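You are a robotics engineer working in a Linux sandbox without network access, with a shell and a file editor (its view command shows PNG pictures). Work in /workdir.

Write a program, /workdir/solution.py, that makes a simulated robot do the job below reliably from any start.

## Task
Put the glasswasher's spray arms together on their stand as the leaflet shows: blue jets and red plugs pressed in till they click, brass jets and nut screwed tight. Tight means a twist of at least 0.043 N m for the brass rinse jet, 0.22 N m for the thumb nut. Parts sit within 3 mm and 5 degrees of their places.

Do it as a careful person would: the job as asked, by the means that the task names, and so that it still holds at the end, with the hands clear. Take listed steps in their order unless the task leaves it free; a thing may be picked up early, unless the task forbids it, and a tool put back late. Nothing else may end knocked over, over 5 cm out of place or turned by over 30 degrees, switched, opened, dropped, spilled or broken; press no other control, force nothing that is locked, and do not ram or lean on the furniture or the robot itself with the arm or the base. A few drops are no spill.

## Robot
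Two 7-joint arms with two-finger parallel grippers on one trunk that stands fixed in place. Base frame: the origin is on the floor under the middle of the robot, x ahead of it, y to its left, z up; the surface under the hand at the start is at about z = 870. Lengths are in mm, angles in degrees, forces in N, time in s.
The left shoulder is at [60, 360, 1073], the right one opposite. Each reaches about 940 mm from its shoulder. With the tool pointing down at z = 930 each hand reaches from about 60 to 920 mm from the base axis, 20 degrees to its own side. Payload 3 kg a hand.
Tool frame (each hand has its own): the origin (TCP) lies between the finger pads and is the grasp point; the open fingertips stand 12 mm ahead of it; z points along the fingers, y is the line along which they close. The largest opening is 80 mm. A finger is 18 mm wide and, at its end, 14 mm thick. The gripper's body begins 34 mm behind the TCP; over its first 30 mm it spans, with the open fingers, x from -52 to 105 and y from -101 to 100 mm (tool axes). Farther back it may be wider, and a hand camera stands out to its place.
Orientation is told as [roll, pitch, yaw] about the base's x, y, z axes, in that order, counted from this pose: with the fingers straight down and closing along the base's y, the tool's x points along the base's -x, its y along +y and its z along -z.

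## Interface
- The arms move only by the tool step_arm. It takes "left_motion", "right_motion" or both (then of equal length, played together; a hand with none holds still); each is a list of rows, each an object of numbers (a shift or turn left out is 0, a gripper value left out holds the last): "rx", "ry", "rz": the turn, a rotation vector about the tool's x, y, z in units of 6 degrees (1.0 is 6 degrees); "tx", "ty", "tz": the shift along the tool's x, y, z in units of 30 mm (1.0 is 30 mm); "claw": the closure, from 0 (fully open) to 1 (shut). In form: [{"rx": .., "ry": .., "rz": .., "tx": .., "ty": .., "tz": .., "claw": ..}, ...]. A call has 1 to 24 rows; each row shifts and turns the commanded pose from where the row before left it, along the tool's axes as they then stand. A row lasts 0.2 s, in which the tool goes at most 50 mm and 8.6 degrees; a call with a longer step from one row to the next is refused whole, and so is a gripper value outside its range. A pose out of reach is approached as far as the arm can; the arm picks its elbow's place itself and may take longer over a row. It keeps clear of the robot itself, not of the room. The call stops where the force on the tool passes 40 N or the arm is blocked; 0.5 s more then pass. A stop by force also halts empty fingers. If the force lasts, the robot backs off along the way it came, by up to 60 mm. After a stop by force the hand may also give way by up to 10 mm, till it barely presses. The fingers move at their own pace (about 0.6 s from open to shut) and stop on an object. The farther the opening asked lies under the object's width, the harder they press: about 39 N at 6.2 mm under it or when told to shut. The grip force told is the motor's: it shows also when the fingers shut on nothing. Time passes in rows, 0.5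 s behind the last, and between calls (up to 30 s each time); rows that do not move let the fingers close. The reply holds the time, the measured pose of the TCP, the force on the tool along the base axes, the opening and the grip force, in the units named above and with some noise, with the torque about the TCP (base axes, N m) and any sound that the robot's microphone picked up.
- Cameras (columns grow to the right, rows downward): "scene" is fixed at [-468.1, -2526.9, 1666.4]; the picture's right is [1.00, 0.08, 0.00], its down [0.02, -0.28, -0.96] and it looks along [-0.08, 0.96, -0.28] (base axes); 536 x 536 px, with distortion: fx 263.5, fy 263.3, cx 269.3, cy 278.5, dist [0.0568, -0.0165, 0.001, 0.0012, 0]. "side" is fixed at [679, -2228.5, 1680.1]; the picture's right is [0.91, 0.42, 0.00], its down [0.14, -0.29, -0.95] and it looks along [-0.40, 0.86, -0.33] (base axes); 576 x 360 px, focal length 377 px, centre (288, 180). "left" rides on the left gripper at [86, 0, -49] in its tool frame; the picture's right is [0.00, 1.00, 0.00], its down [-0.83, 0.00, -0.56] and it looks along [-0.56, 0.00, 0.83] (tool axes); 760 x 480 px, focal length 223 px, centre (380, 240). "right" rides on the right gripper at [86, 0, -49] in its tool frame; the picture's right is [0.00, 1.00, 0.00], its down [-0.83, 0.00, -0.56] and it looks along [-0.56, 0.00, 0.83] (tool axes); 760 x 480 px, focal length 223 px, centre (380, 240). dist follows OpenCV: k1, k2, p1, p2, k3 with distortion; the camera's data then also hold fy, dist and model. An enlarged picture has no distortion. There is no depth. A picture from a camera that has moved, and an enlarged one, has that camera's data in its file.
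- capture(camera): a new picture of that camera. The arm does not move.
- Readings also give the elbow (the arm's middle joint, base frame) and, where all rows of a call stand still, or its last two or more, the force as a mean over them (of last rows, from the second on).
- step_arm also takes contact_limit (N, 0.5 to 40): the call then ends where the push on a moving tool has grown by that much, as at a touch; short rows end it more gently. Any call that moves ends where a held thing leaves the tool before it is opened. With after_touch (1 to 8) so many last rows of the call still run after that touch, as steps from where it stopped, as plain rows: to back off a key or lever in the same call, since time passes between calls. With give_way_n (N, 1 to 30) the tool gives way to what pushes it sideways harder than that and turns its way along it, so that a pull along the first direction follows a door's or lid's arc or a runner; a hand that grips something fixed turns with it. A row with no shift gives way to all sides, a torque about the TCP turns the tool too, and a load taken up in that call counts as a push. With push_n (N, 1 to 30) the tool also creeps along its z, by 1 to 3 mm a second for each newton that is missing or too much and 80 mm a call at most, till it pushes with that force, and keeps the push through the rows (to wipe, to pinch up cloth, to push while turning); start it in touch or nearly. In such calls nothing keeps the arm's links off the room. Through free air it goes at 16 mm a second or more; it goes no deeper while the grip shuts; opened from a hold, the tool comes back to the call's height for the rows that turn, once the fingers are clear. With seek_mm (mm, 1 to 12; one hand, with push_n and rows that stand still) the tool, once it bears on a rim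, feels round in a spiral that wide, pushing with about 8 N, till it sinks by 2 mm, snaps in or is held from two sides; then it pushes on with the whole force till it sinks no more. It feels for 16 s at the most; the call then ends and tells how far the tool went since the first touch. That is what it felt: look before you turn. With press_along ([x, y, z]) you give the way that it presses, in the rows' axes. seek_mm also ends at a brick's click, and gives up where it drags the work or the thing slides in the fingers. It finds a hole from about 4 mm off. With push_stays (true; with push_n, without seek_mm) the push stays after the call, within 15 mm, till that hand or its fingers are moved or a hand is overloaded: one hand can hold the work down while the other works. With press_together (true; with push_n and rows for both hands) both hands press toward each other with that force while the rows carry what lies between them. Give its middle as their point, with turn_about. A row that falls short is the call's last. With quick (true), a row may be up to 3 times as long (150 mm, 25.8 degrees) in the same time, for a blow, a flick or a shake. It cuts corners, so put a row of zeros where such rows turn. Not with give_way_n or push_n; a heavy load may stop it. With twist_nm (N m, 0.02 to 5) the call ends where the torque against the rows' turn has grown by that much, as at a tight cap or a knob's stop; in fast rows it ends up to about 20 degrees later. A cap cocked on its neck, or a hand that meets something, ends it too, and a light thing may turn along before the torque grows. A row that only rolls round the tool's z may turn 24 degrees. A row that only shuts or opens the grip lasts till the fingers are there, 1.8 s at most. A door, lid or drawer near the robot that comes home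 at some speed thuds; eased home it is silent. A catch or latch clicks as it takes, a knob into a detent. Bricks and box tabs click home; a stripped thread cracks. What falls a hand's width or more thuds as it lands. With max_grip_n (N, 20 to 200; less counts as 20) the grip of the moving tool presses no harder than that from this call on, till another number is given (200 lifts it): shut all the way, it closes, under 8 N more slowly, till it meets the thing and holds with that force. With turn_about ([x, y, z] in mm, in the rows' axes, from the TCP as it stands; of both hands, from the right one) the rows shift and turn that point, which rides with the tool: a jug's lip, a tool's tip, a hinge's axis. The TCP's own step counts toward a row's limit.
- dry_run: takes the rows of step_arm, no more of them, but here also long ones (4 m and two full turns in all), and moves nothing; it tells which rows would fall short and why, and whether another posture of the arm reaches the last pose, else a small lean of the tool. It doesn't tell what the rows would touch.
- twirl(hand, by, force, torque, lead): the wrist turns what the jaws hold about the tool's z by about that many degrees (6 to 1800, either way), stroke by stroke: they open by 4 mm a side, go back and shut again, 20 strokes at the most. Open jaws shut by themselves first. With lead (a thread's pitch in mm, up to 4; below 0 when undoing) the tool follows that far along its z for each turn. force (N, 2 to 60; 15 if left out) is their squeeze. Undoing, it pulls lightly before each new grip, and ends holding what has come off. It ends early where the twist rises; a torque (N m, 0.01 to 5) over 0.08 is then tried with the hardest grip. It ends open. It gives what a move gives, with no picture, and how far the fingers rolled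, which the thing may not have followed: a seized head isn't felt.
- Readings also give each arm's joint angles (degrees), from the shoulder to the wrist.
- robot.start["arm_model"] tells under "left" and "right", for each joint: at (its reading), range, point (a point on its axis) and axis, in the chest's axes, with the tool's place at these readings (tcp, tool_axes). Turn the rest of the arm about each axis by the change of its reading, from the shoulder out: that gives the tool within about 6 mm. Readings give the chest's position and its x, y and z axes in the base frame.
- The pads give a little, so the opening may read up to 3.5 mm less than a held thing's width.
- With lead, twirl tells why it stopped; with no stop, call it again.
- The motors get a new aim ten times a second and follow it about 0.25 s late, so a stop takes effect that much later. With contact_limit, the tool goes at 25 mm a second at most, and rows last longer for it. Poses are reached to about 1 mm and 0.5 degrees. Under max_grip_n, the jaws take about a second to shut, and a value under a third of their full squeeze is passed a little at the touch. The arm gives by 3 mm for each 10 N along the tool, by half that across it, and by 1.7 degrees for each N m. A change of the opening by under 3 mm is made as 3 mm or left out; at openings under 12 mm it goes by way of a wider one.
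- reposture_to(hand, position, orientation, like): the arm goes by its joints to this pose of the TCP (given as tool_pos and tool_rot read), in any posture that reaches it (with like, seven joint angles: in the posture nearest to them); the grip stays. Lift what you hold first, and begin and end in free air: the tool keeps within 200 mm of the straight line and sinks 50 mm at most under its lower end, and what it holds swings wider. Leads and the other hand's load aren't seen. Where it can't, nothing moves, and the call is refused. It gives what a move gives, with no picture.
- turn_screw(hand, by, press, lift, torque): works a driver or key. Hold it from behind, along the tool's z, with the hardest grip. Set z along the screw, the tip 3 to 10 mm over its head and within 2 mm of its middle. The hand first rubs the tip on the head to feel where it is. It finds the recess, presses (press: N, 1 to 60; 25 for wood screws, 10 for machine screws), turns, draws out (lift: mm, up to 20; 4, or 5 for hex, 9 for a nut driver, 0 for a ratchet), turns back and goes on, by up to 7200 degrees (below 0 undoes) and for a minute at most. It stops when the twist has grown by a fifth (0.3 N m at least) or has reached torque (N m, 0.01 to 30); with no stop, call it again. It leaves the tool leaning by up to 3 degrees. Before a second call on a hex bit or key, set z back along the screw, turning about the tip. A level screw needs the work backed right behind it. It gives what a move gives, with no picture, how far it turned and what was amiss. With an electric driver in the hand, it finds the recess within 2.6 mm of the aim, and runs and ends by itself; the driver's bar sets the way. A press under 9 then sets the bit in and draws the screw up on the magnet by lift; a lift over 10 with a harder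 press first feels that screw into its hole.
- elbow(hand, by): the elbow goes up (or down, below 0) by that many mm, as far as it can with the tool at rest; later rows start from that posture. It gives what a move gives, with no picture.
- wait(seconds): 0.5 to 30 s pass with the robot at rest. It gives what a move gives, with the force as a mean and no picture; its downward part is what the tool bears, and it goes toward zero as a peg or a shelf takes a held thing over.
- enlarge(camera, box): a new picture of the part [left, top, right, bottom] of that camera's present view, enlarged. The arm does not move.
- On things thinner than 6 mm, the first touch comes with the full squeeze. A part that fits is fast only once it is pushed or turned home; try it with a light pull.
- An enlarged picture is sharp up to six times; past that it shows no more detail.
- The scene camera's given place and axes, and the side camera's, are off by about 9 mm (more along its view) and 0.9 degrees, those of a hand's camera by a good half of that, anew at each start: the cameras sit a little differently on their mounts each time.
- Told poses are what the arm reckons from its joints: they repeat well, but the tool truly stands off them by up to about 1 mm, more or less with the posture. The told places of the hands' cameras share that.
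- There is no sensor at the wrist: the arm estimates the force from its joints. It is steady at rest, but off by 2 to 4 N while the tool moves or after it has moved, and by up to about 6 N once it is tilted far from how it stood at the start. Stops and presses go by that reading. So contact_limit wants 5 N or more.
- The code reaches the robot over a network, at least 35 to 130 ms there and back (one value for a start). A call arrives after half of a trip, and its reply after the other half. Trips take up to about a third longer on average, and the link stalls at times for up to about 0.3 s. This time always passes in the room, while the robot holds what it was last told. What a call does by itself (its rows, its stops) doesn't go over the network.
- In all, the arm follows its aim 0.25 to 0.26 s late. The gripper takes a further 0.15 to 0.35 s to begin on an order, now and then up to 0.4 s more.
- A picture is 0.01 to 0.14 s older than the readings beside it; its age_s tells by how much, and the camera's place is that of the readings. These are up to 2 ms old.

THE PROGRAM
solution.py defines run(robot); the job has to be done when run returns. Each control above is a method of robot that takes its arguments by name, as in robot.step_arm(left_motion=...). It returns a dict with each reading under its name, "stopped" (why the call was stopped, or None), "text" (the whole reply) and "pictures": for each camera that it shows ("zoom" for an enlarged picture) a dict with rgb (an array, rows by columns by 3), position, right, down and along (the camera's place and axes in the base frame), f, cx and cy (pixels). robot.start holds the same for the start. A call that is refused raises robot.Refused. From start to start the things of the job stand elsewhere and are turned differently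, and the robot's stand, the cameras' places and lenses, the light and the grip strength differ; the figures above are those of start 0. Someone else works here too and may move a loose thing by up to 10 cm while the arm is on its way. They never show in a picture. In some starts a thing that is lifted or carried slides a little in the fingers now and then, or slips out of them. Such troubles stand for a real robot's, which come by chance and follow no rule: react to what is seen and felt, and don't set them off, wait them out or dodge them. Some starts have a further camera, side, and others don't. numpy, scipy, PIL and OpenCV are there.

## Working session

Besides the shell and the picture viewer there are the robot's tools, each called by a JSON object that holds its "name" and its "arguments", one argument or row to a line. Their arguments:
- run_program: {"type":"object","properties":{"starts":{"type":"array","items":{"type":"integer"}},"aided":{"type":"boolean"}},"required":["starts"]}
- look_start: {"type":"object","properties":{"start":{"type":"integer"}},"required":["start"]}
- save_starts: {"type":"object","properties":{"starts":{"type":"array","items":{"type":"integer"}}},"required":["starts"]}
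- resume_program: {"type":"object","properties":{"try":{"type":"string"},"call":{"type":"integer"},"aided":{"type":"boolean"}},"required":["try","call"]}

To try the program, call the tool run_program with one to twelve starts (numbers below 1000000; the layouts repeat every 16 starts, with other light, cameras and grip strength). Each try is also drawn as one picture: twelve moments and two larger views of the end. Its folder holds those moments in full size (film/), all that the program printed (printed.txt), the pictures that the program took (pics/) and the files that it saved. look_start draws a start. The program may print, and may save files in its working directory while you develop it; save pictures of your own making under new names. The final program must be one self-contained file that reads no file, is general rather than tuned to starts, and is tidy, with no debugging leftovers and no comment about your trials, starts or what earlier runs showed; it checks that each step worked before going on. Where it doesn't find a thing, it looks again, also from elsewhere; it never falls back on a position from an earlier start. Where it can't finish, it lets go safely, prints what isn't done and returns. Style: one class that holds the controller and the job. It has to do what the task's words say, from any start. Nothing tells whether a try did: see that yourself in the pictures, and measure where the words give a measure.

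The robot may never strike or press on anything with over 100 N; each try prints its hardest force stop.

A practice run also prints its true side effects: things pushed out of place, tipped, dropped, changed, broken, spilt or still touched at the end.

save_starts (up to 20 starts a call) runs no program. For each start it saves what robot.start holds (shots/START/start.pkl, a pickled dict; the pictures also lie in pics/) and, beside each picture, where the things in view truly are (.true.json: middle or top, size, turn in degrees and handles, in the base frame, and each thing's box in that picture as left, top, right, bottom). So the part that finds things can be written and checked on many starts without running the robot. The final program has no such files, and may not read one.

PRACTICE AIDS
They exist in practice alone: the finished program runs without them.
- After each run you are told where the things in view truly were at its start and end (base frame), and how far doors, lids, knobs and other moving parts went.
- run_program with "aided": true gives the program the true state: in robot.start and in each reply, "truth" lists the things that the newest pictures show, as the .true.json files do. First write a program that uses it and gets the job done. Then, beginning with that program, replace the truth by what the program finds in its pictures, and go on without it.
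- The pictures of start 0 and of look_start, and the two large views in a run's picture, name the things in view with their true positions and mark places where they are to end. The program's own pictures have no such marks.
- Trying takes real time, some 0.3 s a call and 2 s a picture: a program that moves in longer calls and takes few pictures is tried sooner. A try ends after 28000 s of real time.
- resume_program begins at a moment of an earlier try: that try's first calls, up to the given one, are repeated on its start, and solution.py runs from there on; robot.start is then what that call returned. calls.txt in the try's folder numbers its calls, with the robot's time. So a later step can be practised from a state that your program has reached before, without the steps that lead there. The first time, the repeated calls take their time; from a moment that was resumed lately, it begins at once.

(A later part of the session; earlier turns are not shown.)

```bash
cd /workdir; cat src/c_control.py src/d_look.py
```

```text
# ---------------------------------------------------------------- the job

VIEWPOINTS = (20, 215, 0), (-170, 200, 0), (20, 330, -90), (-30, 60, 50), (-20, 0, -90)
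HOVER = 45
RELEASE = 8
DETOUR = 10
PATIENCE = 8
PAD_GIVE = 1.2
WORK_HEADING = 90
MAP_CORNER, MAP_SHAPE = np.array([0, -800]), (1600, 1250)
LINK_UNDERSIDE = np.array([(0, 0, -52)] + [(40 * np.cos(a), 40 * np.sin(a), -36) for a in np.arange(8) * np.pi / 4])


def height(relief, points):
    return sample(relief, points[..., :2] - MAP_CORNER)


def headroom(relief, points):
    return (points[..., 2] - height(relief, points)).min(-1)


def stamp_blocks(relief, blocks, origin):
    for x0, x1, y0, y1, top in blocks:
        (c0, r0), (c1, r1) = np.rint(np.maximum(origin[:2] + [[x0, y0], [x1, y1]] - MAP_CORNER, 0)).astype(int)
        relief[r0:r1 + 1, c0:c1 + 1] = np.maximum(relief[r0:r1 + 1, c0:c1 + 1], origin[2] + top)


def stamp_points(relief, points):
    column, row = np.clip(np.rint(points[:, :2] - MAP_CORNER), 0, np.array(MAP_SHAPE[::-1]) - 1).astype(int).T
    np.maximum.at(relief, (row, column), points[:, 2].astype(np.float32))


def spread_jaws(points, opening):
    """The hand's points in the tool's axes at these openings."""
    return points[:, :3] + points[:, 3:] * [0, 0.5, 0] * np.asarray(opening)[..., None, None]


def motion_rows(frames):
    """The rows of step_arm that lead from each frame to the next."""
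    steps = inv(frames[:-1]) @ frames[1:]
    values = np.c_[steps[:, :3, 3] / 30, Rotation.from_matrix(steps[:, :3, :3]).as_rotvec(degrees=True) / 6]
    return [dict(zip(('tx', 'ty', 'tz', 'rx', 'ry', 'rz'), row)) for row in values.tolist()]


def side_of(y):
    return 'left' if y > 0 else 'right'


def cheapest(plans):
    return min((plan for plan in plans if plan and plan.cost < np.inf), key=lambda plan: plan.cost, default=None)


def centre_of(part):
    solid = part.kind.lathes[0]
    return position(part) + part.frame[:3, 2] * (solid.top + solid.bottom) / 2


def purchase(part, poses):
    """How well the pads would cover a part's band from these poses: 0 to 1."""
    low, high = part.kind.band
    band = position(part) + span(low, high, (high - low) / 10)[:, None] * part.frame[:3, 2]
    x, _, z = np.moveaxis(carry(inv(tool_frame(poses)), band), -1, 0)
    inside = np.min([PAD_HALF_WIDTH - abs(x), z - PAD_TOP, PAD_TIP - z], 0)
    return np.minimum(np.clip(inside / min(2.5, (high - low) / 4), 0, 1).mean(-1) * max((high - low) / 13, 1), 1)


def upright_pitch(held):
    """The pitch of the hand at which the part that it holds stands upright."""
    return np.degrees(np.arctan2(held.frame[0, 2], -held.frame[2, 2]))


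def gripped(grip):
    """The part as a grip will hold it, centred and squared by the jaws."""
    part = changed(grip.part, frame=inv(tool_frame(grip.pose)) @ grip.part.frame)
    axis, centre = part.frame[:3, 2], centre_of(part)
    turn = np.degrees(np.cross(axis, unit(axis * ([0, 1, 0] if abs(axis[1]) > 0.7 else [1, 0, 1]))))
    flip = 180 * (part.kind.stances is EITHER_END_UP and axis[2] > 0)
    frame = rigid(*centre * [1, 0, 1], ry=flip) @ rigid(0, 0, 0, *turn) @ rigid(*-centre) @ part.frame
    return changed(part, model=part.kind, frame=frame, hand=grip.hand, width=grip.width, square=grip.square, misses=0)


class Job:
    """Controls the robot and does the job. A step that goes wrong raises RuntimeError."""

    def __init__(self, robot):
        self.robot = robot
        self.readings = dict(robot.start)
        self.yaws = {hand: robot.start[hand + '_tool_rot'][2] for hand in SIDES}
        self.mounts = {hand: np.eye(4) for hand in SIDES}
        self.whites = {hand: np.median(robot.start['pictures'][hand]['rgb'], (0, 1)) * 0.6 for hand in SIDES}
        self.bench = self.stand = self.leaflet = self.map = None
        self.calibrated = self.finished = False
        self.parts = []  # on the bench or on the stand
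        self.held = None  # the part in the jaws
        self.pending = None  # the part that is in its place, but not yet found to be home
        self.done = []  # the kinds of the parts that are home
        self.dead_ends = []  # poses at which something went wrong
        self.phantoms = []  # places at which a closer look showed no part

    # ------------------------------------------------------------ controls and readings

    def command(self, name, **arguments):
        try:
            reply = getattr(self.robot, name)(**arguments)
        except self.robot.Refused as refusal:
            raise RuntimeError(f'{name} was refused: {refusal}') from refusal
        self.readings.update(reply)
        return reply

    def tool(self, hand):
        roll, pitch, yaw = self.readings[hand + '_tool_rot']
        return tool_frame([*self.readings[hand + '_tool_pos'], pitch, yaw]) @ rigid(rx=-roll)

    def pose(self, hand):
        _, pitch, yaw = self.readings[hand + '_tool_rot']
        return np.r_[self.readings[hand + '_tool_pos'], pitch, self.yaws[hand] + wrap(yaw - self.yaws[hand])]

    def opening(self, hand):
        return self.readings[hand + '_gripper_width']

    def joints(self, hand):
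        return self.readings[hand + '_joint angles']

    def set_jaws(self, hand, opening):
        self.command('step_arm', **{hand + '_motion': [{'claw': float(np.clip(1 - opening / FULL_OPENING, 0, 1))}]})

    def glide(self, hand, *stops, step=40.0, **limits):
        """Move in straight lines through the stops. Gives the last reply, which may tell of a stop."""
        poses = [self.pose(hand)]
        for stop in stops:
            change = stop - poses[-1]
            count = int(max(norm(change[:3]) / step, norm(change[3:]) / 8)) + 1
            poses += list(np.linspace(poses[-1], stop, count + 1)[1:])
        last = norm((poses[-1] - poses[-2])[:3])
        if last > 8:
            poses.insert(-1, poses[-1] + (poses[-2] - poses[-1]) * 3 / last)
        rows = motion_rows(np.array([self.tool(hand), *tool_frame(poses[1:])]))
        for first in range(0, len(rows), 24):
            reply = self.command('step_arm', **{hand + '_motion': rows[first:first + 24]}, **limits)
            yaws = np.array(poses[first:first + 25])[:, 4]
            self.yaws[hand] = yaws[abs(wrap(yaws - self.readings[hand + '_tool_rot'][2])).argmin()]
            if reply['stopped']:
                break
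        return reply

    def move(self, hand, *stops, **options):
        """Glide, and make sure that the hand got there."""
        stopped = self.glide(hand, *stops, **options)['stopped']
        if stopped or norm(self.pose(hand) - stops[-1]) > 4:
            self.dead_ends.append(stops[-1])
            raise RuntimeError(f'the {hand} hand did not get through: {stopped or "out of reach"}')

    # ------------------------------------------------------------ the height map

    def furniture(self):
        """The heights of what loose parts may rest on."""
        relief = np.full(MAP_SHAPE, self.bench[2] + TABLE_TOP, np.float32)
        stamp_blocks(relief, BOARD, self.stand)
        stamp_points(relief, STAND.surface + self.stand)
        return relief

    def chart(self, target=None):
        """Draw up the heights of everything but the part to be gripped, with margins of three widths."""
        relief = self.furniture()
        ground = cv2.erode(relief, np.ones((3, 3)))
        stamp_blocks(relief, PINS, self.stand)
        stamp_blocks(relief, KEEP_OUT, self.bench)
        low, high = self.leaflet.model.blocks[0]
        stamp_points(relief, carry(self.leaflet.frame, grid([0], span(low[1], high[1], 0.7),
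                                                            span(0, high[2], 1.3)).T))
        for part in self.parts:
            points = part.model.surface
            if part is target:
                points = points[norm(points[:, :2], axis=1) > part.kind.radius + 0.5]
            stamp_points(relief, carry(part.frame, points))
        close, near, wide = (cv2.dilate(relief, np.ones((size, size))) for size in (3, 11, 29))
        self.map = Record(ground=ground, close=close, near=near, wide=wide)

    def finger_room(self, poses, opening):
        return headroom(self.map.close, carry(tool_frame(poses), spread_jaws(FINGERS, opening))) - 0.7

    def hand_room(self, poses, opening):
        return headroom(self.map.near, carry(tool_frame(poses), spread_jaws(HAND, opening))) - 3

    def arm_room(self, hand, poses):
        """The room to the arm's limits; below zero also where the wrist or forearm would touch."""
        room, centres = posture(hand, poses)
        points = (centres[..., None, :] + LINK_UNDERSIDE).reshape(*room.shape, -1, 3)
        return np.minimum(room, 5 * (headroom(self.map.wide, points) - 3))

    def in_view(self, poses, target, hover):
        """Tell whether the camera, that much over these poses, has a free line to the target."""
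        cameras = (tool_frame(poses) @ CAMERA_MOUNT)[:, :3, 3] + [0, 0, hover]
        line = target + unit(cameras - target)[:, None] * span(24, 100, 4)[:, None]
        return headroom(self.map.close, line) > 0

    def shortfall(self, poses, *openings):
        """How much higher these poses must be for the hand to touch nothing at any of the openings."""
        rooms = [self.finger_room(poses, opening) for opening in openings]
        return -np.min([*rooms, self.hand_room(poses, openings[-1])], 0)

    def rate(self, hand, poses, hover):
        """The poses with their yaw wound to suit this arm, and what speaks against each.

        That is little room for the arm, there or that much higher, reaching across, or an earlier failure.
        """
        side = SIDES[hand]
        easy = heading(poses[:, :2] - [60, 360 * side]) - 45 * side
        poses = np.c_[poses[:, :4], easy + wrap(poses[:, 4] - easy)]
        room = np.minimum(self.arm_room(hand, poses), self.arm_room(hand, raised(poses, hover)))
        cost = (0.25 * np.maximum(30 - room, 0) + 0.01 * np.maximum(-side * poses[:, 1], 0)
                + 0.01 * abs(poses[:, 4] - easy - 30 * side) + 0.03 * abs(poses[:, 3]))
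        for pose in self.dead_ends:
            cost += 15 * (norm((poses - pose) * [1, 1, 0, 2, 1], axis=1) < 25)
        return poses, np.where(room > 0, cost, np.inf)

    # ------------------------------------------------------------ paths

    def path(self, hand, stops):
        """Poses that take the wrist straight from stop to stop and over all obstacles, or None."""
        poses = [stops[0]]
        for ends in map(np.array, zip(stops, stops[1:])):
            change, axes = ends[1] - ends[0], tool_frame(ends)[:, :3, 2]
            count = 4 * (int(max(norm(change[:2]) / 36, norm(change[3:]) / 7.5)) + 1) + 1
            leg = np.linspace(*ends, count)
            leg[:, :2] += 207 * (tool_frame(leg)[:, :3, 2] - np.linspace(*axes, count))[:, :2]
            poses += list(leg[1:])
        poses = np.array(poses)
        points = [spread_jaws(np.vstack([FINGERS[::3], HAND]), self.opening(hand))]
        if self.held and self.held.hand == hand:
            points.append(carry(self.held.frame, thin(self.held.model.surface, 600)))
        links = (posture(hand, poses)[1][:, :, None] + LINK_UNDERSIDE).reshape(len(poses), -1, 3)
        needed = poses[:, 2] - np.minimum(headroom(self.map.wide, carry(tool_frame(poses), np.vstack(points))) - 14,
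                                          headroom(self.map.wide, links) - 3)
        needed[[0, -1]] = np.maximum(needed[[0, -1]], poses[[0, -1], 2])
        levels = np.array([needed[max(i - 3, 0):i + 4].max() for i in range(0, len(poses), 4)])
        for _ in range(300):
            levels[1:-1] = np.maximum(levels[1:-1], (levels[:-2] + levels[2:]) / 2)
        poses = np.c_[poses[::4, :2], levels, poses[::4, 3:]]
        if levels.max() > self.bench[2] + 380 or self.arm_room(hand, poses).min() < min(
                self.arm_room(hand, stops[0]), 0) - 8:
            return None
        return np.array([poses[0], *poses, poses[-1], stops[-1]])

    def find_path(self, hand, goal):
        """The direct path or a detour nearer the shoulder, whichever the arm can follow."""
        def drawn_in(pose):
            inward = unit([60, 360 * SIDES[hand]] - pose[:2])
            return pose + np.r_[90 * inward, 0, 0, 0]

        start = self.pose(hand)
        upright = (drawn_in(start) + drawn_in(goal)) / 2 * [1, 1, 1, 0, 1]
        for detour in ([], [upright], [drawn_in(start)], [drawn_in(goal)], [drawn_in(start), drawn_in(goal)],
                       [drawn_in(start), upright, drawn_in(goal)]):
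            path = self.path(hand, [start, *detour, goal])
            if path is not None:
                rows = motion_rows(np.array([self.tool(hand), *tool_frame(thin(path[1:], 24))]))
                if not any('fall short' in key for key in self.command('dry_run', **{hand + '_motion': rows})):
                    return path
        return None

    def rest_pose(self, hand):
        return np.array([380, 430 * SIDES[hand], self.bench[2] + 290, 0, 0])

    def travel(self, hand, goal):
        """Take a hand to a pose over the bench, with the other one out of the way."""
        for other in SIDES:
            if other != hand:
                self.rest(other)
        path = self.find_path(hand, goal)
        if path is None and abs(self.joints(hand)[2]) + abs(self.joints(hand)[4]) > 90:
            self.unwind(hand)
            path = self.find_path(hand, goal)
        if path is None:
            self.dead_ends.append(goal)
            raise RuntimeError(f'no free path for the {hand} hand')
        self.move(hand, *path)
        if abs(self.joints(hand)[2]) > 40:
            self.command('elbow', hand=hand, by=200)

    def rest(self, hand):
        """Park a hand beside the work, with its arm in a plain posture."""
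        goal = self.rest_pose(hand)
        if norm(self.pose(hand) - goal) > 10:
            path = self.find_path(hand, goal)
            if path is None or self.glide(hand, *path)['stopped'] or abs(self.joints(hand)[2]) > 50:
                self.unwind(hand)

    def unwind(self, hand):
        """Rise clear of the work and go by the joints to the rest pose, in the posture of the start."""
        goal = self.rest_pose(hand)
        self.glide(hand, raised(self.pose(hand), max(goal[2] - 40 - self.pose(hand)[2], 0)))
        self.command('reposture_to', hand=hand, position=goal[:3].tolist(), orientation=[0, 0, 0],
                     like=list(self.robot.start[hand + '_joint angles']))
        self.yaws[hand] = 0

    # ------------------------------------------------------------ taking pictures

    def view(self, hand, picture):
        """A picture made ready for fitting, with the frames of the room and the tool in its camera's axes."""
        rgb, told = picture['rgb'].astype(np.float32), np.eye(4)
        told[:3] = np.transpose([picture[key] for key in ('right', 'down', 'along', 'position')])
        hsv = cv2.cvtColor(cv2.GaussianBlur(rgb + 1, (0, 0), 1) / np.float32(self.whites[hand]), cv2.COLOR_RGB2HSV)
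        hsv[..., 0] = (hsv[..., 0] + 30) % 360
        return Record(hand=hand, told=told, room=inv(told @ self.mounts[hand]),
                      tool=inv(CAMERA_MOUNT @ self.mounts[hand]), opening=self.opening(hand),
                      focal=picture['f'], centre=np.array([picture['cx'], picture['cy']]) - 0.5,
                      soft=cv2.GaussianBlur(16 * np.sqrt(rgb), (0, 0), 0.8), hsv=hsv, fields={}, masks={})

    def photograph(self, hand, *regions):
        """An enlarged view that just takes in the regions, each a centre and its reach along x, y and z."""
        corners = np.vstack([centre + grid(*[(-1, 1)] * 3).T * reach for centre, reach in regions])
        whole = self.robot.start['pictures'][hand]
        size = np.array(whole['rgb'].shape[1::-1])
        lens = Record(focal=whole['f'], centre=np.array([whole['cx'], whole['cy']]))
        pixels = np.clip(project(lens, carry(inv(self.tool(hand) @ CAMERA_MOUNT @ self.mounts[hand]), corners)), 0, size)
        half = np.clip((np.ptp(pixels, axis=0) / size).max(), 1 / 6, 1) * size / 2
        centre = np.clip((pixels.min(0) + pixels.max(0)) / 2, half, size - half)
        box = np.rint(np.r_[centre - half, centre + half]).astype(int).tolist()
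        return self.view(hand, self.command('enlarge', camera=hand, box=box)['pictures']['zoom'])

    def scenery(self, view, *left_out):
        """What may hide things in a view, as bodies in the camera's axes."""
        things = [part for part in self.parts if not any(part is other for other in left_out)]
        if self.stand is not None and not any(other is STAND for other in left_out):
            things.append(body(STAND, rigid(*self.stand)))
        bodies = [body(jaws(view.opening)[0], view.tool)] + [body(t.model, view.room @ t.frame) for t in things]
        if self.held and self.held.hand == view.hand and not any(other is self.held for other in left_out):
            bodies.append(body(self.held.model, view.tool @ self.held.frame))
        return bodies

    # ------------------------------------------------------------ finding the stand and calibrating

    def sight_stand(self, view):
        return sighting(view, STAND, lambda at: view.room @ rigid(*at), self.scenery(view, STAND))

    def spot_stand(self, view, level):
        """Seek the stand's blue foot anywhere in a view. Gives the quality of the match and the place."""
        seen = self.sight_stand(view)
        places = grid(span(350, 950, 5), span(-500, 500, 5), [level])
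        foot = circles([(55, 17), (40, 17)], 25)[:, :3]
        share = sample(colour_mask(view, STAND), project(view, carry(seen.place(places), foot))).mean(1)
        guess = places[:, share >= share.max() - 0.05].mean(1)
        guess = best_of(seen, guess, guess[:, None] + grid(around(24, 2), around(24, 2), [0]), 3)
        place = fit([seen], guess, (5, 5, 0.05))
        return share.max() * quality(seen, place), place

    def find_stand(self):
        """Find the stand roughly, in the pictures of the start or else from other directions."""
        level = 870 - TABLE_TOP
        views = [self.view(hand, self.robot.start['pictures'][hand]) for hand in SIDES]
        for turn in (25, -50, 0):
            score, place = max((self.spot_stand(view, level) for view in views), key=lambda found: found[0])
            if score > 0.15:
                self.bench, self.stand = place, place
                self.leaflet = self.leaflet_at(185, 0, -330, 420)
                return
            for hand in SIDES:
                self.move(hand, self.pose(hand) + [-40, 0, 20, 0, turn * SIDES[hand]])
            views = [self.view(hand, self.command('capture', camera=hand)['pictures'][hand]) for hand in SIDES]
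        raise RuntimeError('the stand is not to be seen')

    def calibrate(self):
        """Find how the cameras sit on the hands, from the finger pads and two views each of the stand."""
        pads, stands, sheets = [], [], []
        for hand, side in SIDES.items():
            self.set_jaws(hand, FULL_OPENING)
            for stop in ([-40, 70 * side, 195, -28, -35 * side], [-40, 200 * side, 250, 0, 10 * side]):
                self.travel(hand, np.r_[self.stand, 0, 0] + stop)
                stands.append(self.photograph(hand, (self.stand + [0, 0, 10], (72, 72, 12)),
                                              (self.stand + [0, 0, 125], (12, 12, 12))))
                if stop[3]:
                    sheets.append(self.photograph(hand, (self.stand + [270, 0, 70], (30, 330, 70))))
            pads.append(self.photograph(hand, (self.pose(hand)[:3], (15, 62, 15))))
        self.solve_mounts(pads, stands)
        for view in sheets:
            view.room = inv(view.told @ self.mounts[view.hand])
        self.measure_leaflet(sheets)

    def solve_mounts(self, pads, stands):
        """Fit both mounts, the stand's place and a small error in each told pose to the views."""
        mount = {'left': slice(0, 6), 'right': slice(6, 12)}
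        guess = np.r_[np.zeros(12), self.stand, np.zeros(3 * len(stands))]
        spread = np.r_[[4, 4, 4, 0.6, 0.6, 0.6] * 2, 20, 20, 0.5, [0.4] * 3 * len(stands)]

        def pad_sighting(view):
            return sighting(view, jaws(FULL_OPENING)[1],
                            lambda v: inv(CAMERA_MOUNT @ rigid(*v[mount[view.hand]])), [])

        def stand_sighting(view, error):
            return sighting(view, STAND, lambda v: inv(view.told @ rigid(*v[mount[view.hand]]))
                            @ rigid(*(v[12:15] + v[error:error + 3])), self.scenery(view, STAND))

        def search(seen, values, first, offsets, tolerance):
            trials = np.tile(values[:, None], offsets.shape[1])
            trials[first:first + 3] += offsets
            return best_of(seen, values, trials, tolerance)

        values, sightings = guess, []
        for view in pads:
            sightings.append(pad_sighting(view))
            values = search(sightings[-1], values, mount[view.hand].start, grid(*[around(12, 1)] * 3), 0.7)
        for error, view in zip(range(15, len(guess), 3), stands):
            sightings.append(stand_sighting(view, error))
            values = search(sightings[-1], values, error, grid(around(18, 1.5), around(18, 1.5), around(8, 2)), 1.5)
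        values = fit(sightings, guess, spread, values, windows=(7, 7, 5, 3.5, 2.5))
        if min(quality(seen, values) for seen in sightings) < 0.25:
            raise RuntimeError('the cameras could not be calibrated')
        self.mounts = {hand: rigid(*values[mount[hand]]) for hand in SIDES}
        self.bench = self.stand = values[12:15]

    def leaflet_at(self, foot, turn, right, left):
        frame = rigid(*self.bench) @ rigid(foot, 0, TABLE_TOP, rz=turn) @ rigid(ry=LEAFLET_LEAN)
        length = LEAFLET_HEIGHT / np.cos(np.radians(LEAFLET_LEAN))
        return body(model(blocks=[((0, right, 0), (3, left, length))]), frame)

    def measure_leaflet(self, views):
        """Find the leaning plane on which two views show the same print, and the sheet's right edge."""
        greys = [view.soft.mean(2) for view in views]

        def prints(foot, turn, across, up):
            points = carry(self.leaflet_at(foot, turn, 0, 0).frame, grid([0], across, up).T)
            return [sample(grey, project(view, carry(view.room, points))).reshape(len(across), -1)
                    for view, grey in zip(views, greys)]

        def match(foot, turn):
            a, b = (patch - cv2.blur(patch, (5, 5)) for patch in prints(foot, turn, across, span(12, 125, 3)))
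            return (2 * a * b).sum(1) / (a * a + b * b + 10).sum(1)

        across = span(-330, 330, 3)
        foot, turn = max(grid(span(170, 290, 2), around(4, 1)).T, key=lambda trial: match(*trial).mean())
        gain = np.r_[0, np.cumsum(match(foot, turn) - 0.25)]
        right, left = np.unravel_index(np.triu(gain - gain[:, None]).argmax(), (len(gain),) * 2)
        if left - right > 80:
            border = across[right] + span(-12, 40, 0.5)
            brightness = prints(foot, turn, border, span(12, 40, 1))[-1].mean(1)
            self.leaflet = self.leaflet_at(foot - 2, turn, border[(brightness[6:] - brightness[:-6]).argmax()] + 1, 420)
        self.chart()
```

```bash
cd /workdir; cat src/e_survey.py src/f_plan.py
```

```text
    # ------------------------------------------------------------ finding the loose parts

    def on_bench(self, points):
        """Tell which points lie on the part of the bench that is free to work on."""
        return (abs(points - self.bench - [-45, -20, 0]) < [295, 460, 60]).all(-1)

    def likely_places(self, view, kind, others):
        """Points over the bench at which a view may show a part of this kind."""
        pixels = grid(np.arange(0, view.hsv.shape[1], 4), np.arange(0, view.hsv.shape[0], 4)).T
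        points = back_project(view, pixels, self.bench[2] + max(np.mean(kind.band), 8))
        inside = self.on_bench(points)
        if not inside.any():
            return []
        pixels, points = pixels[inside], points[inside]
        scale = scale_at(view, rigid(*np.median(points, 0)))
        if kind.vivid:
            mask = colour_mask(view, kind).astype(np.float32)
            inner, outer = (cv2.GaussianBlur(mask, (0, 0), size * kind.radius * scale) for size in (0.5, 1.2))
            scores = 2 * sample(inner - outer, pixels)
        else:
            frames = view.room @ rigid(*(points - [0, 0, np.mean(kind.band)]).T)
            scores = agreement(view, crown(kind, 40, slice(1)), frames, 1.5 * scale) - 0.15
        places = []
        for _ in range(kind.count + 4):
            point = points[scores.argmax()]
            if scores.max() > 0.3 and in_sight(view, carry(view.room, point[None]), others)[0]:
                places.append(point)
            scores[norm(points - point, axis=1) < 1.4 * kind.radius] = 0
        return places

    def drop(self, view, points):
        """The shortest shift along the line of sight that rests the points on the furniture."""
        steps = around(45, 0.25)
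        shifts = steps[:, None] * unit(points.mean(0) - inv(view.room)[:3, 3])
        gaps = headroom(self.map.ground, points + shifts[:, None])
        lands = (gaps[:-1] >= 0) & (gaps[1:] < 0)
        return shifts[np.argmin(abs(steps[:-1]) + 100 * (gaps[:-1] > 1) + 1000 * ~lands)] * lands.any()

    def plausibility(self, part):
        """How likely a part is to rest like this where it is."""
        ground = height(self.map.ground, middle(part) + (part.kind.radius + 4) * grid(*[(-1, 0, 1)] * 2, [0]).T)
        if askew(part):
            return 0.85 if np.ptp(ground) > 3 else 0.65
        if part.kind.stem and tilt(part.frame) < 45:
            return 1.2 if ground[4] > self.bench[2] + 5 else 0.6
        return 0.8 if tilt(part.frame) > 135 else 1

    def locate(self, view, kind, point, others, reach):
        """The stance and place in which a part of this kind, with its middle near the point, fits a view best."""
        found = []
        for stances in kind.stances:
            for guess in first_guesses(view, kind, stances, point, reach):
                lean = 15 if askew(guess) else 0.05
                nudges = grid(around(2.5, 0.5), around(2.5, 0.5), [0], around(lean, 7), around(lean, 7), [0])
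                part = refit(view, view.room, guess, others, (3, 3, 4, lean, lean, 15), nudges, 0.5)
                part.score = likeness(view, part, others) * self.plausibility(part)
                found.append(part)
        part = max(found, key=lambda part: part.score)
        points = carry(part.frame, thin(part.model.surface, 1500))
        if not askew(part):
            points = np.array([[*middle(part)[:2], points[:, 2].min()]])
        part.frame = rigid(*self.drop(view, points)) @ part.frame
        return part

    def spot_parts(self, view):
        """All that looks like a loose part in a view."""
        others = self.scenery(view, *self.loose()) + [body(self.leaflet.model, view.room @ self.leaflet.frame)]
        found = []
        for kind in LEAFLET_ORDER:
            for point in self.likely_places(view, kind, others) if self.to_find(kind) else []:
                point = point + self.drop(view, point[None] - [0, 0, max(np.mean(kind.band), 7 * kind.vivid)])
                part = self.locate(view, kind, point, others, 0.65 * kind.radius if kind.vivid else 3)
                part.score *= 0.7 ** sum(norm(middle(part) - place) < 10 for place in self.phantoms)
                found.append(part)
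        return [part for part in found if self.on_bench(middle(part))]

    def loose(self, kind=None):
        return [part for part in self.parts if not part.fitted and (kind is None or part.kind is kind)]

    def mounted(self, kind):
        return next(part for part in self.parts if part.fitted and part.kind is kind)

    def to_find(self, kind):
        """How many parts of this kind should lie loose on the bench."""
        return kind.count - self.done.count(kind) - sum(bool(part) and part.kind is kind
                                                        for part in (self.held, self.pending))

    def replace(self, old, *new):
        self.parts = [part for part in self.parts if part is not old] + list(new)
        self.chart()

    def keep_best(self, found):
        """Of the finds, keep the best ones that there are parts for and that do not overlap."""
        def clash(a, b):
            return any(norm((middle(b) + b.frame[:3, 0] * solid.at[0] - middle(a)) * [1, 1, 0.5])
                       < 0.75 * (a.kind.radius + solid.radius) for solid in b.model.lathes)

        self.parts = [part for part in self.parts if part.fitted]
        for part in sorted(found, key=lambda part: -part.score / part.kind.least - (part.kind in ARMS)):
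            if (part.score > part.kind.least and len(self.loose(part.kind)) < self.to_find(part.kind)
                    and not any(clash(part, other) or clash(other, part) for other in self.parts)):
                self.parts.append(part)
        self.chart()

    def scan(self, hand):
        """Take stock of the bench under a hand. What was known of it ranks under what it shows now."""
        under = rigid(*(self.tool(hand) @ CAMERA_MOUNT)[:2, 3], self.bench[2] + 8, rz=self.pose(hand)[4])
        found = []
        for centre in carry(under, grid((30, 240), (-120, 120), [0]).T):
            view = self.photograph(hand, (centre, (125, 125, 0)))
            others = self.scenery(view, *self.loose())
            for part in self.loose():
                if in_sight(view, carry(view.room, middle(part)[None]), others)[0]:
                    part.score = min(part.score, 1.2 * part.kind.least)
            found += self.spot_parts(view)
        self.keep_best(self.loose() + found)

    def survey(self, kinds, hands=tuple(SIDES)):
        """Scan the bench, from one viewpoint after another, till all parts of these kinds are found."""
        for x, y, yaw in VIEWPOINTS:
            for hand in hands:
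                goal = np.r_[self.bench + [x, y * SIDES[hand], 262], 0, yaw * SIDES[hand]]
                if self.arm_room(hand, goal) > 0:
                    self.travel(hand, goal)
                    self.scan(hand)
                if all(len(self.loose(kind)) == self.to_find(kind) for kind in kinds):
                    return

    # ------------------------------------------------------------ planning grips and where to let go

    def grips(self, part, hands):
        """The ways to take hold of a part. The square ones hold it by its round face."""
        axis, solid = part.frame[:3, 2], part.kind.lathes[0]
        ahead = heading(axis if abs(axis[2]) < 0.995 else part.frame[:3, 0])
        yaw, pitch, along, gap = grid(ahead + np.arange(0, 360, 10), span(-25, 55, 5), around(10.5, 1.5), (5, 2.2))
        skew = np.arcsin(np.minimum(abs(rigid(rz=yaw)[:, :3, 1] @ axis), 1))
        square = skew < np.radians(11)
        keep = np.isin(along, (-3, 0, 3)) | square & (abs(axis[2]) < 0.8)
        yaw, pitch, along, gap, skew, square = (values[keep] for values in (yaw, pitch, along, gap, skew, square))
        r, z = abs(solid.profile - [0, (solid.top + solid.bottom) / 2]).T
        opening = 2 * (np.outer(np.cos(skew), r) + np.outer(np.sin(skew), z)).max(1) + 2 * gap
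        width = np.where(skew > np.pi / 4, solid.top - solid.bottom, 2 * solid.radius)
        poses = np.c_[centre_of(part) + along[:, None] * rigid(rz=yaw)[:, :3, 0], pitch, yaw]

        self.chart(part)
        poses[:, 2] += np.maximum(self.shortfall(poses, width, opening), -10)
        lifts = np.array([0, 1, 2.5, 5, 8, 12])
        hold = np.array([purchase(part, raised(poses, lift)) for lift in lifts])
        margin = headroom(self.map.near, carry(tool_frame(poses), spread_jaws(FINGERS, opening))) + lifts[:, None]
        costs = np.where(hold > 0.38, 12 * (1 - hold) ** 2, np.inf) + 0.5 * np.clip(2.5 - margin, 0, 4)
        poses[:, 2] += lifts[costs.argmin(0)]
        cost = (costs.min(0) + np.interp(np.degrees(skew), (0, 10, 45, 90), (0, 3.5, 9, 2.5)) + 1.5 * (gap < 5)
                + 0.1 * abs(along) + 5 * ~self.in_view(poses, middle(part), HOVER))
        index, found = np.flatnonzero(cost < np.inf), []
        for hand in hands if len(index) else ():
            found += [Record(part=part, hand=hand, pose=pose, width=width[i], opening=opening[i], square=square[i],
                             cost=cost[i] + drawback)
                      for i, pose, drawback in zip(index, *self.rate(hand, poses[index], HOVER)) if drawback < np.inf]
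        return found

    def seat(self, kind, socket):
        """The frame of a part that is home, on the spindle or in the socket that far along its arm."""
        return (self.mounted(kind.arm).frame if socket else rigid(*self.stand)) @ rigid(socket, 0, kind.seat)

    def free_sockets(self, kind):
        """The innermost free socket on each side of this kind's arm, or else 0 for the spindle."""
        if kind.arm not in self.done:
            return [0]
        filled = self.mounted(kind.arm).filled
        halves = [[side * radius for radius in kind.radii if side * radius not in filled] for side in (1, -1)]
        return [half[0] for half in halves if half]

    def lowered(self, held, points, pitch, yaws):
        """The poses that put a held part's origin on the points, raised where the hand needs it, and by how much."""
        poses = np.c_[np.broadcast_to(points, (len(yaws), 3)), np.full(len(yaws), pitch), yaws]
        poses[:, :3] -= rotate(tool_frame(poses), position(held)[None])[:, 0]
        lack = np.maximum(self.shortfall(poses, held.width, held.width + RELEASE), 0)
        poses[:, 2] += lack
        return poses, lack

    def placing(self, held):
        """The best way to set a held part upright on its seat, or None."""
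        kind, pitch, found = held.kind, upright_pitch(held), []
        stance = tool_frame([0, 0, 0, pitch, 0])
        overhang = carry(stance, position(held)[None])[0, 2] - carry(stance, FINGERS[:, :3])[:, 2].min()
        if abs(pitch) > 60 or not held.square or overhang > kind.proud + kind.slack:
            return None
        turns = np.arange(0, 360, 10)
        yaws = turns + WORK_HEADING - heading((stance @ held.frame)[:3, 0])
        for socket in self.free_sockets(kind):
            poses, lack = self.lowered(held, self.seat(kind, socket)[:3, 3] + [0, 0, kind.proud - 1], pitch, yaws)
            poses, cost = self.rate(held.hand, poses, HOVER)
            cost += np.where(lack < kind.slack + 1, 3 * lack / (kind.slack + 1), np.inf) + 0.25 * max(-40 - pitch, 0)
            if kind.arm:
                cost += 0.02 * abs(socket) + 0.3 * np.maximum(12 - self.hand_room(poses, held.width), 0)
            elif kind in ARMS:
                cost += 0.4 * abs(wrap(turns, 180))
            found.append(Record(pose=poses[cost.argmin()], lack=lack[cost.argmin()], socket=socket, cost=cost.min()))
        return cheapest(found)

    def staging(self, held):
        """The best way to put a held part down on the free table, ready for a better grip, or None."""
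        upright = upright_pitch(held)
        lying = abs(held.frame[1, 2]) > 0.7 or abs(upright) > 45
        level = 0 if abs(held.frame[1, 2]) > 0.7 else wrap(upright + 90, 180) if lying else upright
        pitch = np.clip(level, -20, 55)
        if abs(pitch - level) > (20 if lying else 3):
            return None
        stance = tool_frame([0, 0, 0, pitch, 0]) @ held.frame
        surface = rotate(stance, thin(held.kind.surface, 200))
        x, y, yaws = grid((-165, -220, -275), around(210, 70), np.arange(0, 360, 15))
        points = self.bench + np.c_[x, y, np.full(len(x), TABLE_TOP - surface[:, 2].min())]
        needed = points[:, None] + rotate(rigid(rz=yaws), np.vstack([surface, circles([(25, 0), (50, 0)], 20)[:, :3]]))
        poses, lack = self.lowered(held, points, pitch, yaws)
        poses, cost = self.rate(held.hand, poses, HOVER)
        cost += np.where((lack < 4) & (height(self.map.wide, needed).max(1) < self.bench[2] + TABLE_TOP + 1), 0, np.inf)
        regrips = np.c_[points + [0, 0, 9], np.full(len(x), 45 * lying), yaws + heading(stance[:3, 2 * lying])]
        takers = {side_of(self.seat(held.kind, socket)[1, 3] - self.stand[1] * bool(socket))
                  for socket in self.free_sockets(held.kind)}
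        cost += np.min([self.rate(hand, regrips, HOVER)[1] for hand in takers], 0)
        cost += 10 * (self.hand_room(regrips, held.width) < 0) + 0.2 * abs(pitch - level) - 0.01 * x
        return cheapest([Record(pose=poses[cost.argmin()], cost=cost.min())])

    def choose_grip(self, parts, onwards, hands=tuple(SIDES), near=None):
        """The best grip on one of the parts, counting in what is to follow it: a placing or a staging."""
        grips = [grip for part in parts for grip in self.grips(part, hands)]
        if near is not None:
            grips = [changed(grip, cost=grip.cost + 0.15 * norm((grip.pose - near)[3:])) for grip in grips]
        self.chart()
        best = None
        for onward in onwards:
            known = {}
            for grip in sorted(grips, key=lambda grip: grip.cost):
                cost = grip.cost + (DETOUR * (1 + grip.part.stagings) if onward == self.staging else 0)
                if best and cost + 3 > best.cost or onward == self.placing and not grip.square:
                    continue
                held = gripped(grip)
                key = grip.hand, *np.rint(np.r_[position(held) / 1.5, 8 * held.frame[:3, 2 * (held.kind not in ARMS)]])
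                if key not in known:
                    known[key] = onward(held)
                if known[key]:
                    best = cheapest([best, changed(grip, cost=cost + known[key].cost, onwards=onwards, onward=onward, then=known[key])])
        return best

    def station(self, part):
        """The best hand, and its pose with the fingers straight down, for work on a part in its place."""
        poses = np.array([[*position(part) + [0, 0, PAD_TIP + part.kind.band[1]], 0, yaw] for yaw in range(0, 360, 10)])
        lack = np.maximum(-self.hand_room(raised(poses, -10), 2 * part.kind.radius), 0)
        plans = []
        for hand in SIDES:
            wound, cost = self.rate(hand, poses, HOVER)
            cost += 0.5 * lack + 8 * ~self.in_view(wound, middle(part), HOVER) + 3 * (hand != part.hand)
            plans.append(Record(hand=hand, pose=wound[cost.argmin()], cost=cost.min()))
        return cheapest(plans)

    def swing(self, arm, turn):
        """The best hand and arc for turning a mounted arm, with the fingers astride its bar."""
        kind, plans, parts = arm.kind, [], self.parts
        self.replace(arm)
        level, width = kind.seat + kind.blocks[0, 1, 2] + 2.5, 2 * kind.blocks[0, 1, 1]
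        for angle in {turn, turn - 180 * np.sign(turn) * (abs(turn) > 60)}:
            turns = np.linspace(0, angle, int(abs(angle) / 4) + 2)
            for end, flip in grid((0, 180), (0, 180)).T:
                ways = rigid(rz=heading(arm.frame[:3, 0]) + end + turns)[:, :3, 0]
                poses = np.c_[self.stand + [0, 0, level] + kind.lever * ways, 0 * turns, heading(ways) + flip]
                for hand in SIDES if self.shortfall(poses, width, width + 10).max() < 0 else ():
                    wound, cost = self.rate(hand, poses, 0)
                    plans.append(Record(hand=hand, arc=wound, width=width, cost=cost.max() + 0.02 * abs(angle)
                                        + np.where(np.ptp(wound[:, 4]) > 180, np.inf, 0)))
        self.parts = parts
        self.chart()
        return cheapest(plans)

    def in_the_way(self):
        """The small parts that would be hard to grip once the arms are on the stand."""
        parts, arms = self.parts, [
            Record(kind=kind, model=kind, frame=rigid(*self.stand + [0, 0, kind.seat + 14], rz=WORK_HEADING))
            for kind in ARMS]
        near = [part for part in self.loose() if part.kind not in (RING, *ARMS)
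                and (abs(middle(part) - self.stand)[:2] < (120, 260)).all()]
        self.parts = [part for part in parts if part.kind not in (RING, *ARMS)] + arms
        blocked = [part for part in near if all(grip.cost > 10 for grip in self.grips(part, SIDES))]
        self.parts = parts
        self.chart()
        return blocked
```

```bash
cd /workdir; cat src/g_close.py src/h_act.py
```

```text
    # ------------------------------------------------------------ looking closely

    def look_at_loose(self, hand, part):
        """Find a loose part anew from close by."""
        kind = part.kind
        view = self.photograph(hand, (middle(part), np.full(3, 60 if kind in ARMS else kind.radius + 8)))
        others = self.scenery(view, part)
        if kind in ARMS:
            trials = grid(around(8, 1), around(8, 1), [0], [0], [0], around(3, 1))
            found = refit(view, view.room, part, others, (3, 3, 0.5, 0.05, 0.05, 3), trials, 1)
        else:
            found = changed(self.locate(view, kind, middle(part), others, 9), stagings=part.stagings)
        if found.score < 0.8 * kind.least:
            self.phantoms.append(middle(part))
            self.replace(part)
            raise RuntimeError(f'the {kind.name} is not where it was')
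        self.replace(part, found)
        return found

    def look_at_held(self):
        """Measure how the part sits between the fingers."""
        held = self.held
        centre = carry(self.tool(held.hand), middle(held)[None])[0]
        view = self.photograph(held.hand, (centre, np.full(3, held.kind.radius + 6)))
        trials = grid(around(7, 0.7), [0], around(7, 0.7), [0], around(20, 5), [0])
        found = refit(view, view.tool, held, self.scenery(view, held), (3, 0.3, 3, 2, 6, 2), trials, 0.6)
        held.frame = found.frame
        if found.score < 0.2:
            held.misses += 1
            raise RuntimeError(f'the {held.kind.name} does not sit well between the fingers')

    def look_at_spindle(self, view):
        """The frame of the stand as a view shows it."""
        trials = grid(around(3, 0.5), around(3, 0.5), [0], [0], [0], [0])
        found = refit(view, view.room, body(STAND, rigid(*self.stand)), self.scenery(view, STAND, self.pending),
                      (2, 2, 0.3, 0.2, 0.2, 0.01), trials, 0.7)
        if found.score < 0.2:
            raise RuntimeError('the stand is not where it was')
        return found.frame

    def look_at_arm(self, view, arm, reach):
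        """Measure how an arm has spun, by up to reach, and rocked on the spindle."""
        frame = rigid(*self.stand + [0, 0, arm.kind.seat], rz=heading(arm.frame[:3, 0]))
        spin, rock = grid(around(reach, 0.5), around(4, 1))
        turns = Rotation.from_matrix((rigid(rz=spin) @ frame @ rigid(ry=rock) @ inv(frame))[:, :3, :3])
        trials = np.r_[np.zeros((3, len(spin))), turns.as_rotvec(degrees=True).T]
        found = refit(view, view.room, changed(arm, frame=frame), self.scenery(view, arm),
                      (0.7, 0.7, 0.5, 2, 2, reach), trials, 1)
        if found.score < 0.2:
            raise RuntimeError(f'the {arm.kind.name} is not as it was')
        arm.frame = found.frame

    def look_at_seat(self, hand, kind, socket):
        """Take a picture of a seat. Gives the view and the seat's frame as it shows there."""
        if socket:
            view = self.photograph(hand, (self.seat(kind, socket)[:3, 3], (40, 40, 15)))
            self.look_at_arm(view, self.mounted(kind.arm), 8)
            return view, self.seat(kind, socket)
        view = self.photograph(hand, (self.stand + [0, 0, 15], (50, 50, 0)), (self.stand + [0, 0, 120], (25, 25, 20)))
        return view, self.look_at_spindle(view) @ rigid(z=kind.seat)

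    def measure_gap(self, hand):
        """Find the part that was put in its place. Gives how far it stands over its seat."""
        part, kind = self.pending, self.pending.kind
        view, seat = self.look_at_seat(hand, kind, part.socket)
        guess = changed(part, frame=seat @ rigid(rz=heading(part.frame[:3, 0]) * (kind in ARMS)))
        trials = grid([0], [0], span(-1, kind.proud + kind.slack + 6, 0.3), [0], [0], around(8 * (kind in ARMS), 1))
        found = refit(view, view.room, guess, self.scenery(view, part), (0.3, 0.3, 9, 3, 3, 5), trials, 0.5)
        if found.score < 0.25:
            part.misses += 1
            self.dead_ends.append(self.pose(hand))
            raise RuntimeError(f'the {kind.name} does not show in its place')
        part.frame = found.frame
        return (inv(seat) @ found.frame)[2, 3]

    def inspect(self):
        """Look down on the stand, and measure anew where it is and how its arms stand."""
        hand = side_of(self.stand[1])
        self.travel(hand, np.r_[self.stand + [-30, 70 * SIDES[hand], 250], 0, 0])
        view = self.photograph(hand, (self.stand + [0, 0, 70], (150, 150, 50)))
        seen = self.sight_stand(view)
        place = best_of(seen, self.stand, self.stand[:, None] + grid(around(40, 1.5), around(40, 1.5), [0]), 2)
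        place = fit([seen], place, (5, 5, 0.05))
        if quality(seen, place) > 0.25 and norm(place - self.stand) > 2.5:
            self.stand = place
        for kind in ARMS[::-1]:
            if kind in self.done:
                self.look_at_arm(view, self.mounted(kind), 90)
        self.chart()

    # ------------------------------------------------------------ handling the parts

    def rise(self, hand, distance):
        """Go straight up. After a push the first try falls short by what the arm gave."""
        goal = raised(self.pose(hand), distance)
        for _ in range(2):
            if self.pose(hand)[2] < goal[2] - 3:
                stopped = self.glide(hand, goal, step=20)['stopped']
                if stopped:
                    raise RuntimeError(f'the {hand} hand was stopped: {stopped}')

    def lower(self, hand, goal, feel, push=8):
        """Come straight down to a pose, feeling the last of the way. Gives how far short the hand stopped."""
        self.move(hand, raised(goal, max(self.pose(hand)[2] - goal[2], feel)), raised(goal, feel))
        self.glide(hand, goal, step=np.clip(feel / 8, 1.5, 4), contact_limit=push)
        return self.pose(hand)[2] - goal[2]

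    def fail_at(self, hand, pose, trouble):
        """Back off from a pose, keep away from it hereafter, and report the trouble."""
        self.dead_ends.append(pose)
        self.rise(hand, HOVER)
        raise RuntimeError(trouble)

    def pick(self, grip):
        """Look at a part from over the grip, settle the grip on what shows, and lift the part."""
        hand, name = grip.hand, grip.part.kind.name
        self.set_jaws(hand, grip.opening)
        for _ in range(3):
            first = grip.pose
            self.travel(hand, raised(first, HOVER))
            grip = self.choose_grip([self.look_at_loose(hand, grip.part)], grip.onwards, [hand], first)
            if grip is None:
                raise RuntimeError(f'the {name} lies otherwise than it seemed')
            if norm(grip.pose - first) < 12:
                break
        else:
            self.travel(hand, raised(grip.pose, HOVER))
        if abs(self.opening(hand) - grip.opening) > 1:
            self.set_jaws(hand, grip.opening + 7)
            self.set_jaws(hand, grip.opening)
        if self.lower(hand, grip.pose, 20) > 3:
            self.fail_at(hand, grip.pose, f'the fingers met something beside the {name}')
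        self.set_jaws(hand, 0)
        width = self.opening(hand) + PAD_GIVE
        if width < 0.65 * grip.width:
            self.set_jaws(hand, grip.opening)
            self.fail_at(hand, grip.pose, f'the fingers missed the {name}')
        self.held = gripped(changed(grip, pose=self.pose(hand), width=width,
                                    square=grip.square and abs(width - grip.width) < 2))
        self.replace(grip.part)
        self.rise(hand, 25)

    def let_go(self, part):
        """Open the fingers round the held part, which is then known as given, and rise from it."""
        hand, width = self.held.hand, self.held.width
        self.set_jaws(hand, width + RELEASE)
        self.held = None
        self.replace(None, part)
        self.rise(hand, HOVER)

    def put_down(self):
        """Lay the held part on the free table."""
        held, plan = self.held, self.staging(self.held)
        if plan is None:
            raise RuntimeError(f'there is no place to put the {held.kind.name} down')
        self.travel(held.hand, raised(plan.pose, 25))
        self.lower(held.hand, plan.pose, 14)
        self.let_go(changed(held, frame=self.tool(held.hand) @ held.frame, stagings=held.stagings + 1))

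    def put_in(self, plan):
        """Line the held part up with its seat by sight, lower it there and let it go."""
        held, hand, kind = self.held, self.held.hand, self.held.kind
        entry = (kind.stem if kind.arm else STAND.top - kind.seat) - (kind.proud - 1)
        self.travel(hand, raised(plan.pose, entry - plan.lack + 16))
        self.look_at_held()
        aim = self.look_at_seat(hand, kind, plan.socket)[1][:3, 3] + [0, 0, kind.proud - 1]
        self.chart()
        (goal,), (lack,) = self.lowered(held, aim, upright_pitch(held), plan.pose[4:])
        held.misses += 1
        if lack > kind.slack + 2.2 or norm(goal - plan.pose) > 15:
            raise RuntimeError(f'the {kind.name} has shifted between the fingers')
        if self.lower(hand, raised(goal, -min(lack, 1)), entry - lack + 5, 9) > 3.5:
            self.fail_at(hand, goal, f'the {kind.name} did not go in')
        self.pending = changed(held, model=head_of(kind), fitted=True, socket=plan.socket, filled=[], misses=0,
                               frame=rigid(*aim + [0, 0, 1], rz=heading((self.tool(hand) @ held.frame)[:3, 0])))
        self.let_go(self.pending)

    def press(self, hand, pose):
        """Push on a jet or plug with the shut fingers, harder and harder, till it clicks. Tells whether it did."""
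        self.set_jaws(hand, 0)
        for push in (22, 28, 34):
            self.move(hand, raised(pose, 10), raised(pose, 3))
            reply = self.glide(hand, raised(pose, -26), step=2, contact_limit=push)
            self.rise(hand, pose[2] + 10 - self.pose(hand)[2])
            if 'snap' in str(reply.get('heard')):
                return True
        return False

    def screw(self, hand, pose, kind):
        """Turn a jet or the nut till the twist rises, and try that again. Tells whether it is tight."""
        if self.lower(hand, pose, 12) > 3:
            self.fail_at(hand, pose, f'the fingers met something beside the {kind.name}')
        tight = 0
        for _ in range(8):
            before = self.joints(hand)[6]
            reply = self.command('twirl', hand=hand, by=1800, **kind.twist)
            self.yaws[hand] += SIDES[hand] * (self.joints(hand)[6] - before)
            tight = tight + 1 if 'twist' in str(reply['stopped']) else 0
            if tight == 2 or reply['stopped'] and not tight:
                break
        return tight == 2

    def secure(self):
        """Press or screw home the part that was put in its place, if it takes that, and see that it is home."""
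        part, kind, hand, fast = self.pending, self.pending.kind, self.pending.hand, True
        if kind.proud or part.misses:
            plan = self.station(part)
            if plan is None:
                raise RuntimeError(f'the {kind.name} is out of reach')
            hand = plan.hand
            self.set_jaws(hand, 2 * kind.radius + 9)
            self.travel(hand, raised(plan.pose, 25))
        gap = self.measure_gap(hand)
        if kind.proud:
            level = kind.band[0] + 0.6 if kind.twist else kind.lathes[0].top
            pose = np.r_[position(part) + [0, 0, level + PAD_TIP], plan.pose[3:]]
            fast = self.screw(hand, pose, kind) if kind.twist else self.press(hand, pose)
            self.move(hand, raised(np.r_[pose[:3], self.pose(hand)[3:]], 25))
            self.travel(hand, raised(pose, 25))
            gap = self.measure_gap(hand)
        if gap > (2 if fast else 0.5) or kind.twist and not fast:
            part.misses += 1
            raise RuntimeError(f'the {kind.name} is not home')
        self.pending = None
        self.done.append(kind)
        if part.socket:
            arm = self.mounted(kind.arm)
            arm.model, arm.filled = with_insert(arm.model, kind, part.socket), [*arm.filled, part.socket]
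            self.replace(part)

    def turn_arm(self, kind, turn):
        """Turn a mounted arm on the spindle, with the fingers astride its bar."""
        arm = self.mounted(kind)
        plan = self.swing(arm, turn)
        if plan is None:
            raise RuntimeError(f'the {kind.name} cannot be turned')
        hand = plan.hand
        self.set_jaws(hand, plan.width + 10)
        self.travel(hand, raised(plan.arc[0], 30))
        if self.lower(hand, plan.arc[0], 24) > 3:
            self.fail_at(hand, plan.arc[0], f'the fingers met the {kind.name}')
        self.set_jaws(hand, plan.width + 1)
        self.move(hand, *plan.arc[1:], contact_limit=12)
        self.set_jaws(hand, plan.width + 10)
        arm.frame = rigid(*position(arm), rz=heading(arm.frame[:3, 0]) + plan.arc[-1, 4] - plan.arc[0, 4])
        self.chart()
        self.rise(hand, HOVER)

    def arrange(self, wide, narrow, tolerance):
        """Turn the mounted arms to these headings. The wide one can be reached only while they cross."""
        for _ in range(12):
            self.inspect()
            now = {kind.name: heading(self.mounted(kind).frame[:3, 0]) for kind in ARMS if kind in self.done}
            wide_turn = wrap(wide - now[WIDE_ARM.name], 180)
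            to_cross = wrap(now[WIDE_ARM.name] + 90 - now.get(NARROW_ARM.name, now[WIDE_ARM.name] + 90), 180)
            narrow_turn = wrap(narrow - now.get(NARROW_ARM.name, narrow), 180)
            if abs(wide_turn) <= tolerance and abs(narrow_turn) <= tolerance:
                return
            if abs(wide_turn) <= tolerance:
                self.turn_arm(NARROW_ARM, narrow_turn)
            elif abs(to_cross) > 15:
                self.turn_arm(NARROW_ARM, to_cross)
            else:
                self.turn_arm(WIDE_ARM, np.clip(wide_turn, -35, 35) if NARROW_ARM in self.done else wide_turn)
        raise RuntimeError('the arms do not stay as they are turned')

    # ------------------------------------------------------------ the course of the work

    def next_kind(self):
        return next((kind for kind in LEAFLET_ORDER if self.done.count(kind) < kind.count), None)

    def advance(self):
        """Take the next step that the state of the work calls for."""
        kind = self.next_kind()
        if self.map is None:
            self.find_stand()
            self.chart()
        elif not self.calibrated:
            self.calibrate()
            self.calibrated = True
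            self.survey(LEAFLET_ORDER, tuple(SIDES))
        elif self.pending:
            self.secure()
        elif self.held:
            plan = self.held.kind is kind and self.held.misses < 3 and self.placing(self.held)
            if plan:
                self.put_in(plan)
            else:
                self.put_down()
        elif kind:
            self.fetch(kind)
        else:
            self.arrange(WORK_HEADING, WORK_HEADING - 90, 2)
            self.finished = True

    def fetch(self, kind):
        """Pick up a part of this kind, after laying aside what the arms would come to cover."""
        grip = (kind is WIDE_ARM and self.choose_grip(self.in_the_way(), [self.staging])
                or self.choose_grip(self.loose(kind), [self.placing, self.staging]))
        if grip is None:
            raise RuntimeError(f'no {kind.name} is to be reached' if self.loose(kind) else f'no {kind.name} is to be seen')
        self.pick(grip)

    def recover(self):
        """After a setback, see what is still in the jaws or in its place, and look for what is not."""
        hand = min(SIDES, key=lambda hand: norm(self.pose(hand)[:3] - self.stand))
        if self.held and self.opening(self.held.hand) < self.held.width - 6:
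            self.held = None
        if self.pending and self.pending.misses > 2:
            self.replace(self.pending)
            self.pending = None
        if self.held or not self.calibrated:
            return
        self.inspect()
        kind = self.next_kind()
        if kind and len(self.loose(kind)) < self.to_find(kind):
            self.survey([kind], sorted(SIDES, key=lambda other: other != hand))

    def work(self):
        """Go on step by step till all is done, or till the setbacks at one part become too many."""
        setbacks, troubled = {}, False
        while not self.finished and setbacks.get(len(self.done), 0) < PATIENCE:
            try:
                if troubled:
                    troubled = False
                    self.recover()
                self.advance()
            except RuntimeError as trouble:
                print(f'Setback: {trouble}.')
                setbacks[len(self.done)], troubled = setbacks.get(len(self.done), 0) + 1, True

    def withdraw(self):
        """Put down what is still held and take both hands away."""
        for step in (lambda: self.held and self.put_down(), *(lambda hand=hand: self.rest(hand) for hand in SIDES)):
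            try:
                if self.map:
                    step()
            except RuntimeError as trouble:
                print(f'While withdrawing: {trouble}.')

    def run(self):
        self.work()
        self.withdraw()
        left = [f'{kind.count - self.done.count(kind)} x {kind.name}' for kind in LEAFLET_ORDER
                if self.done.count(kind) < kind.count]
        print('The spray arms are assembled.' if self.finished else
              'Not done: ' + ', '.join([*left, 'setting the arms crosswise']) + '.')


def run(robot):
    Job(robot).run()
```

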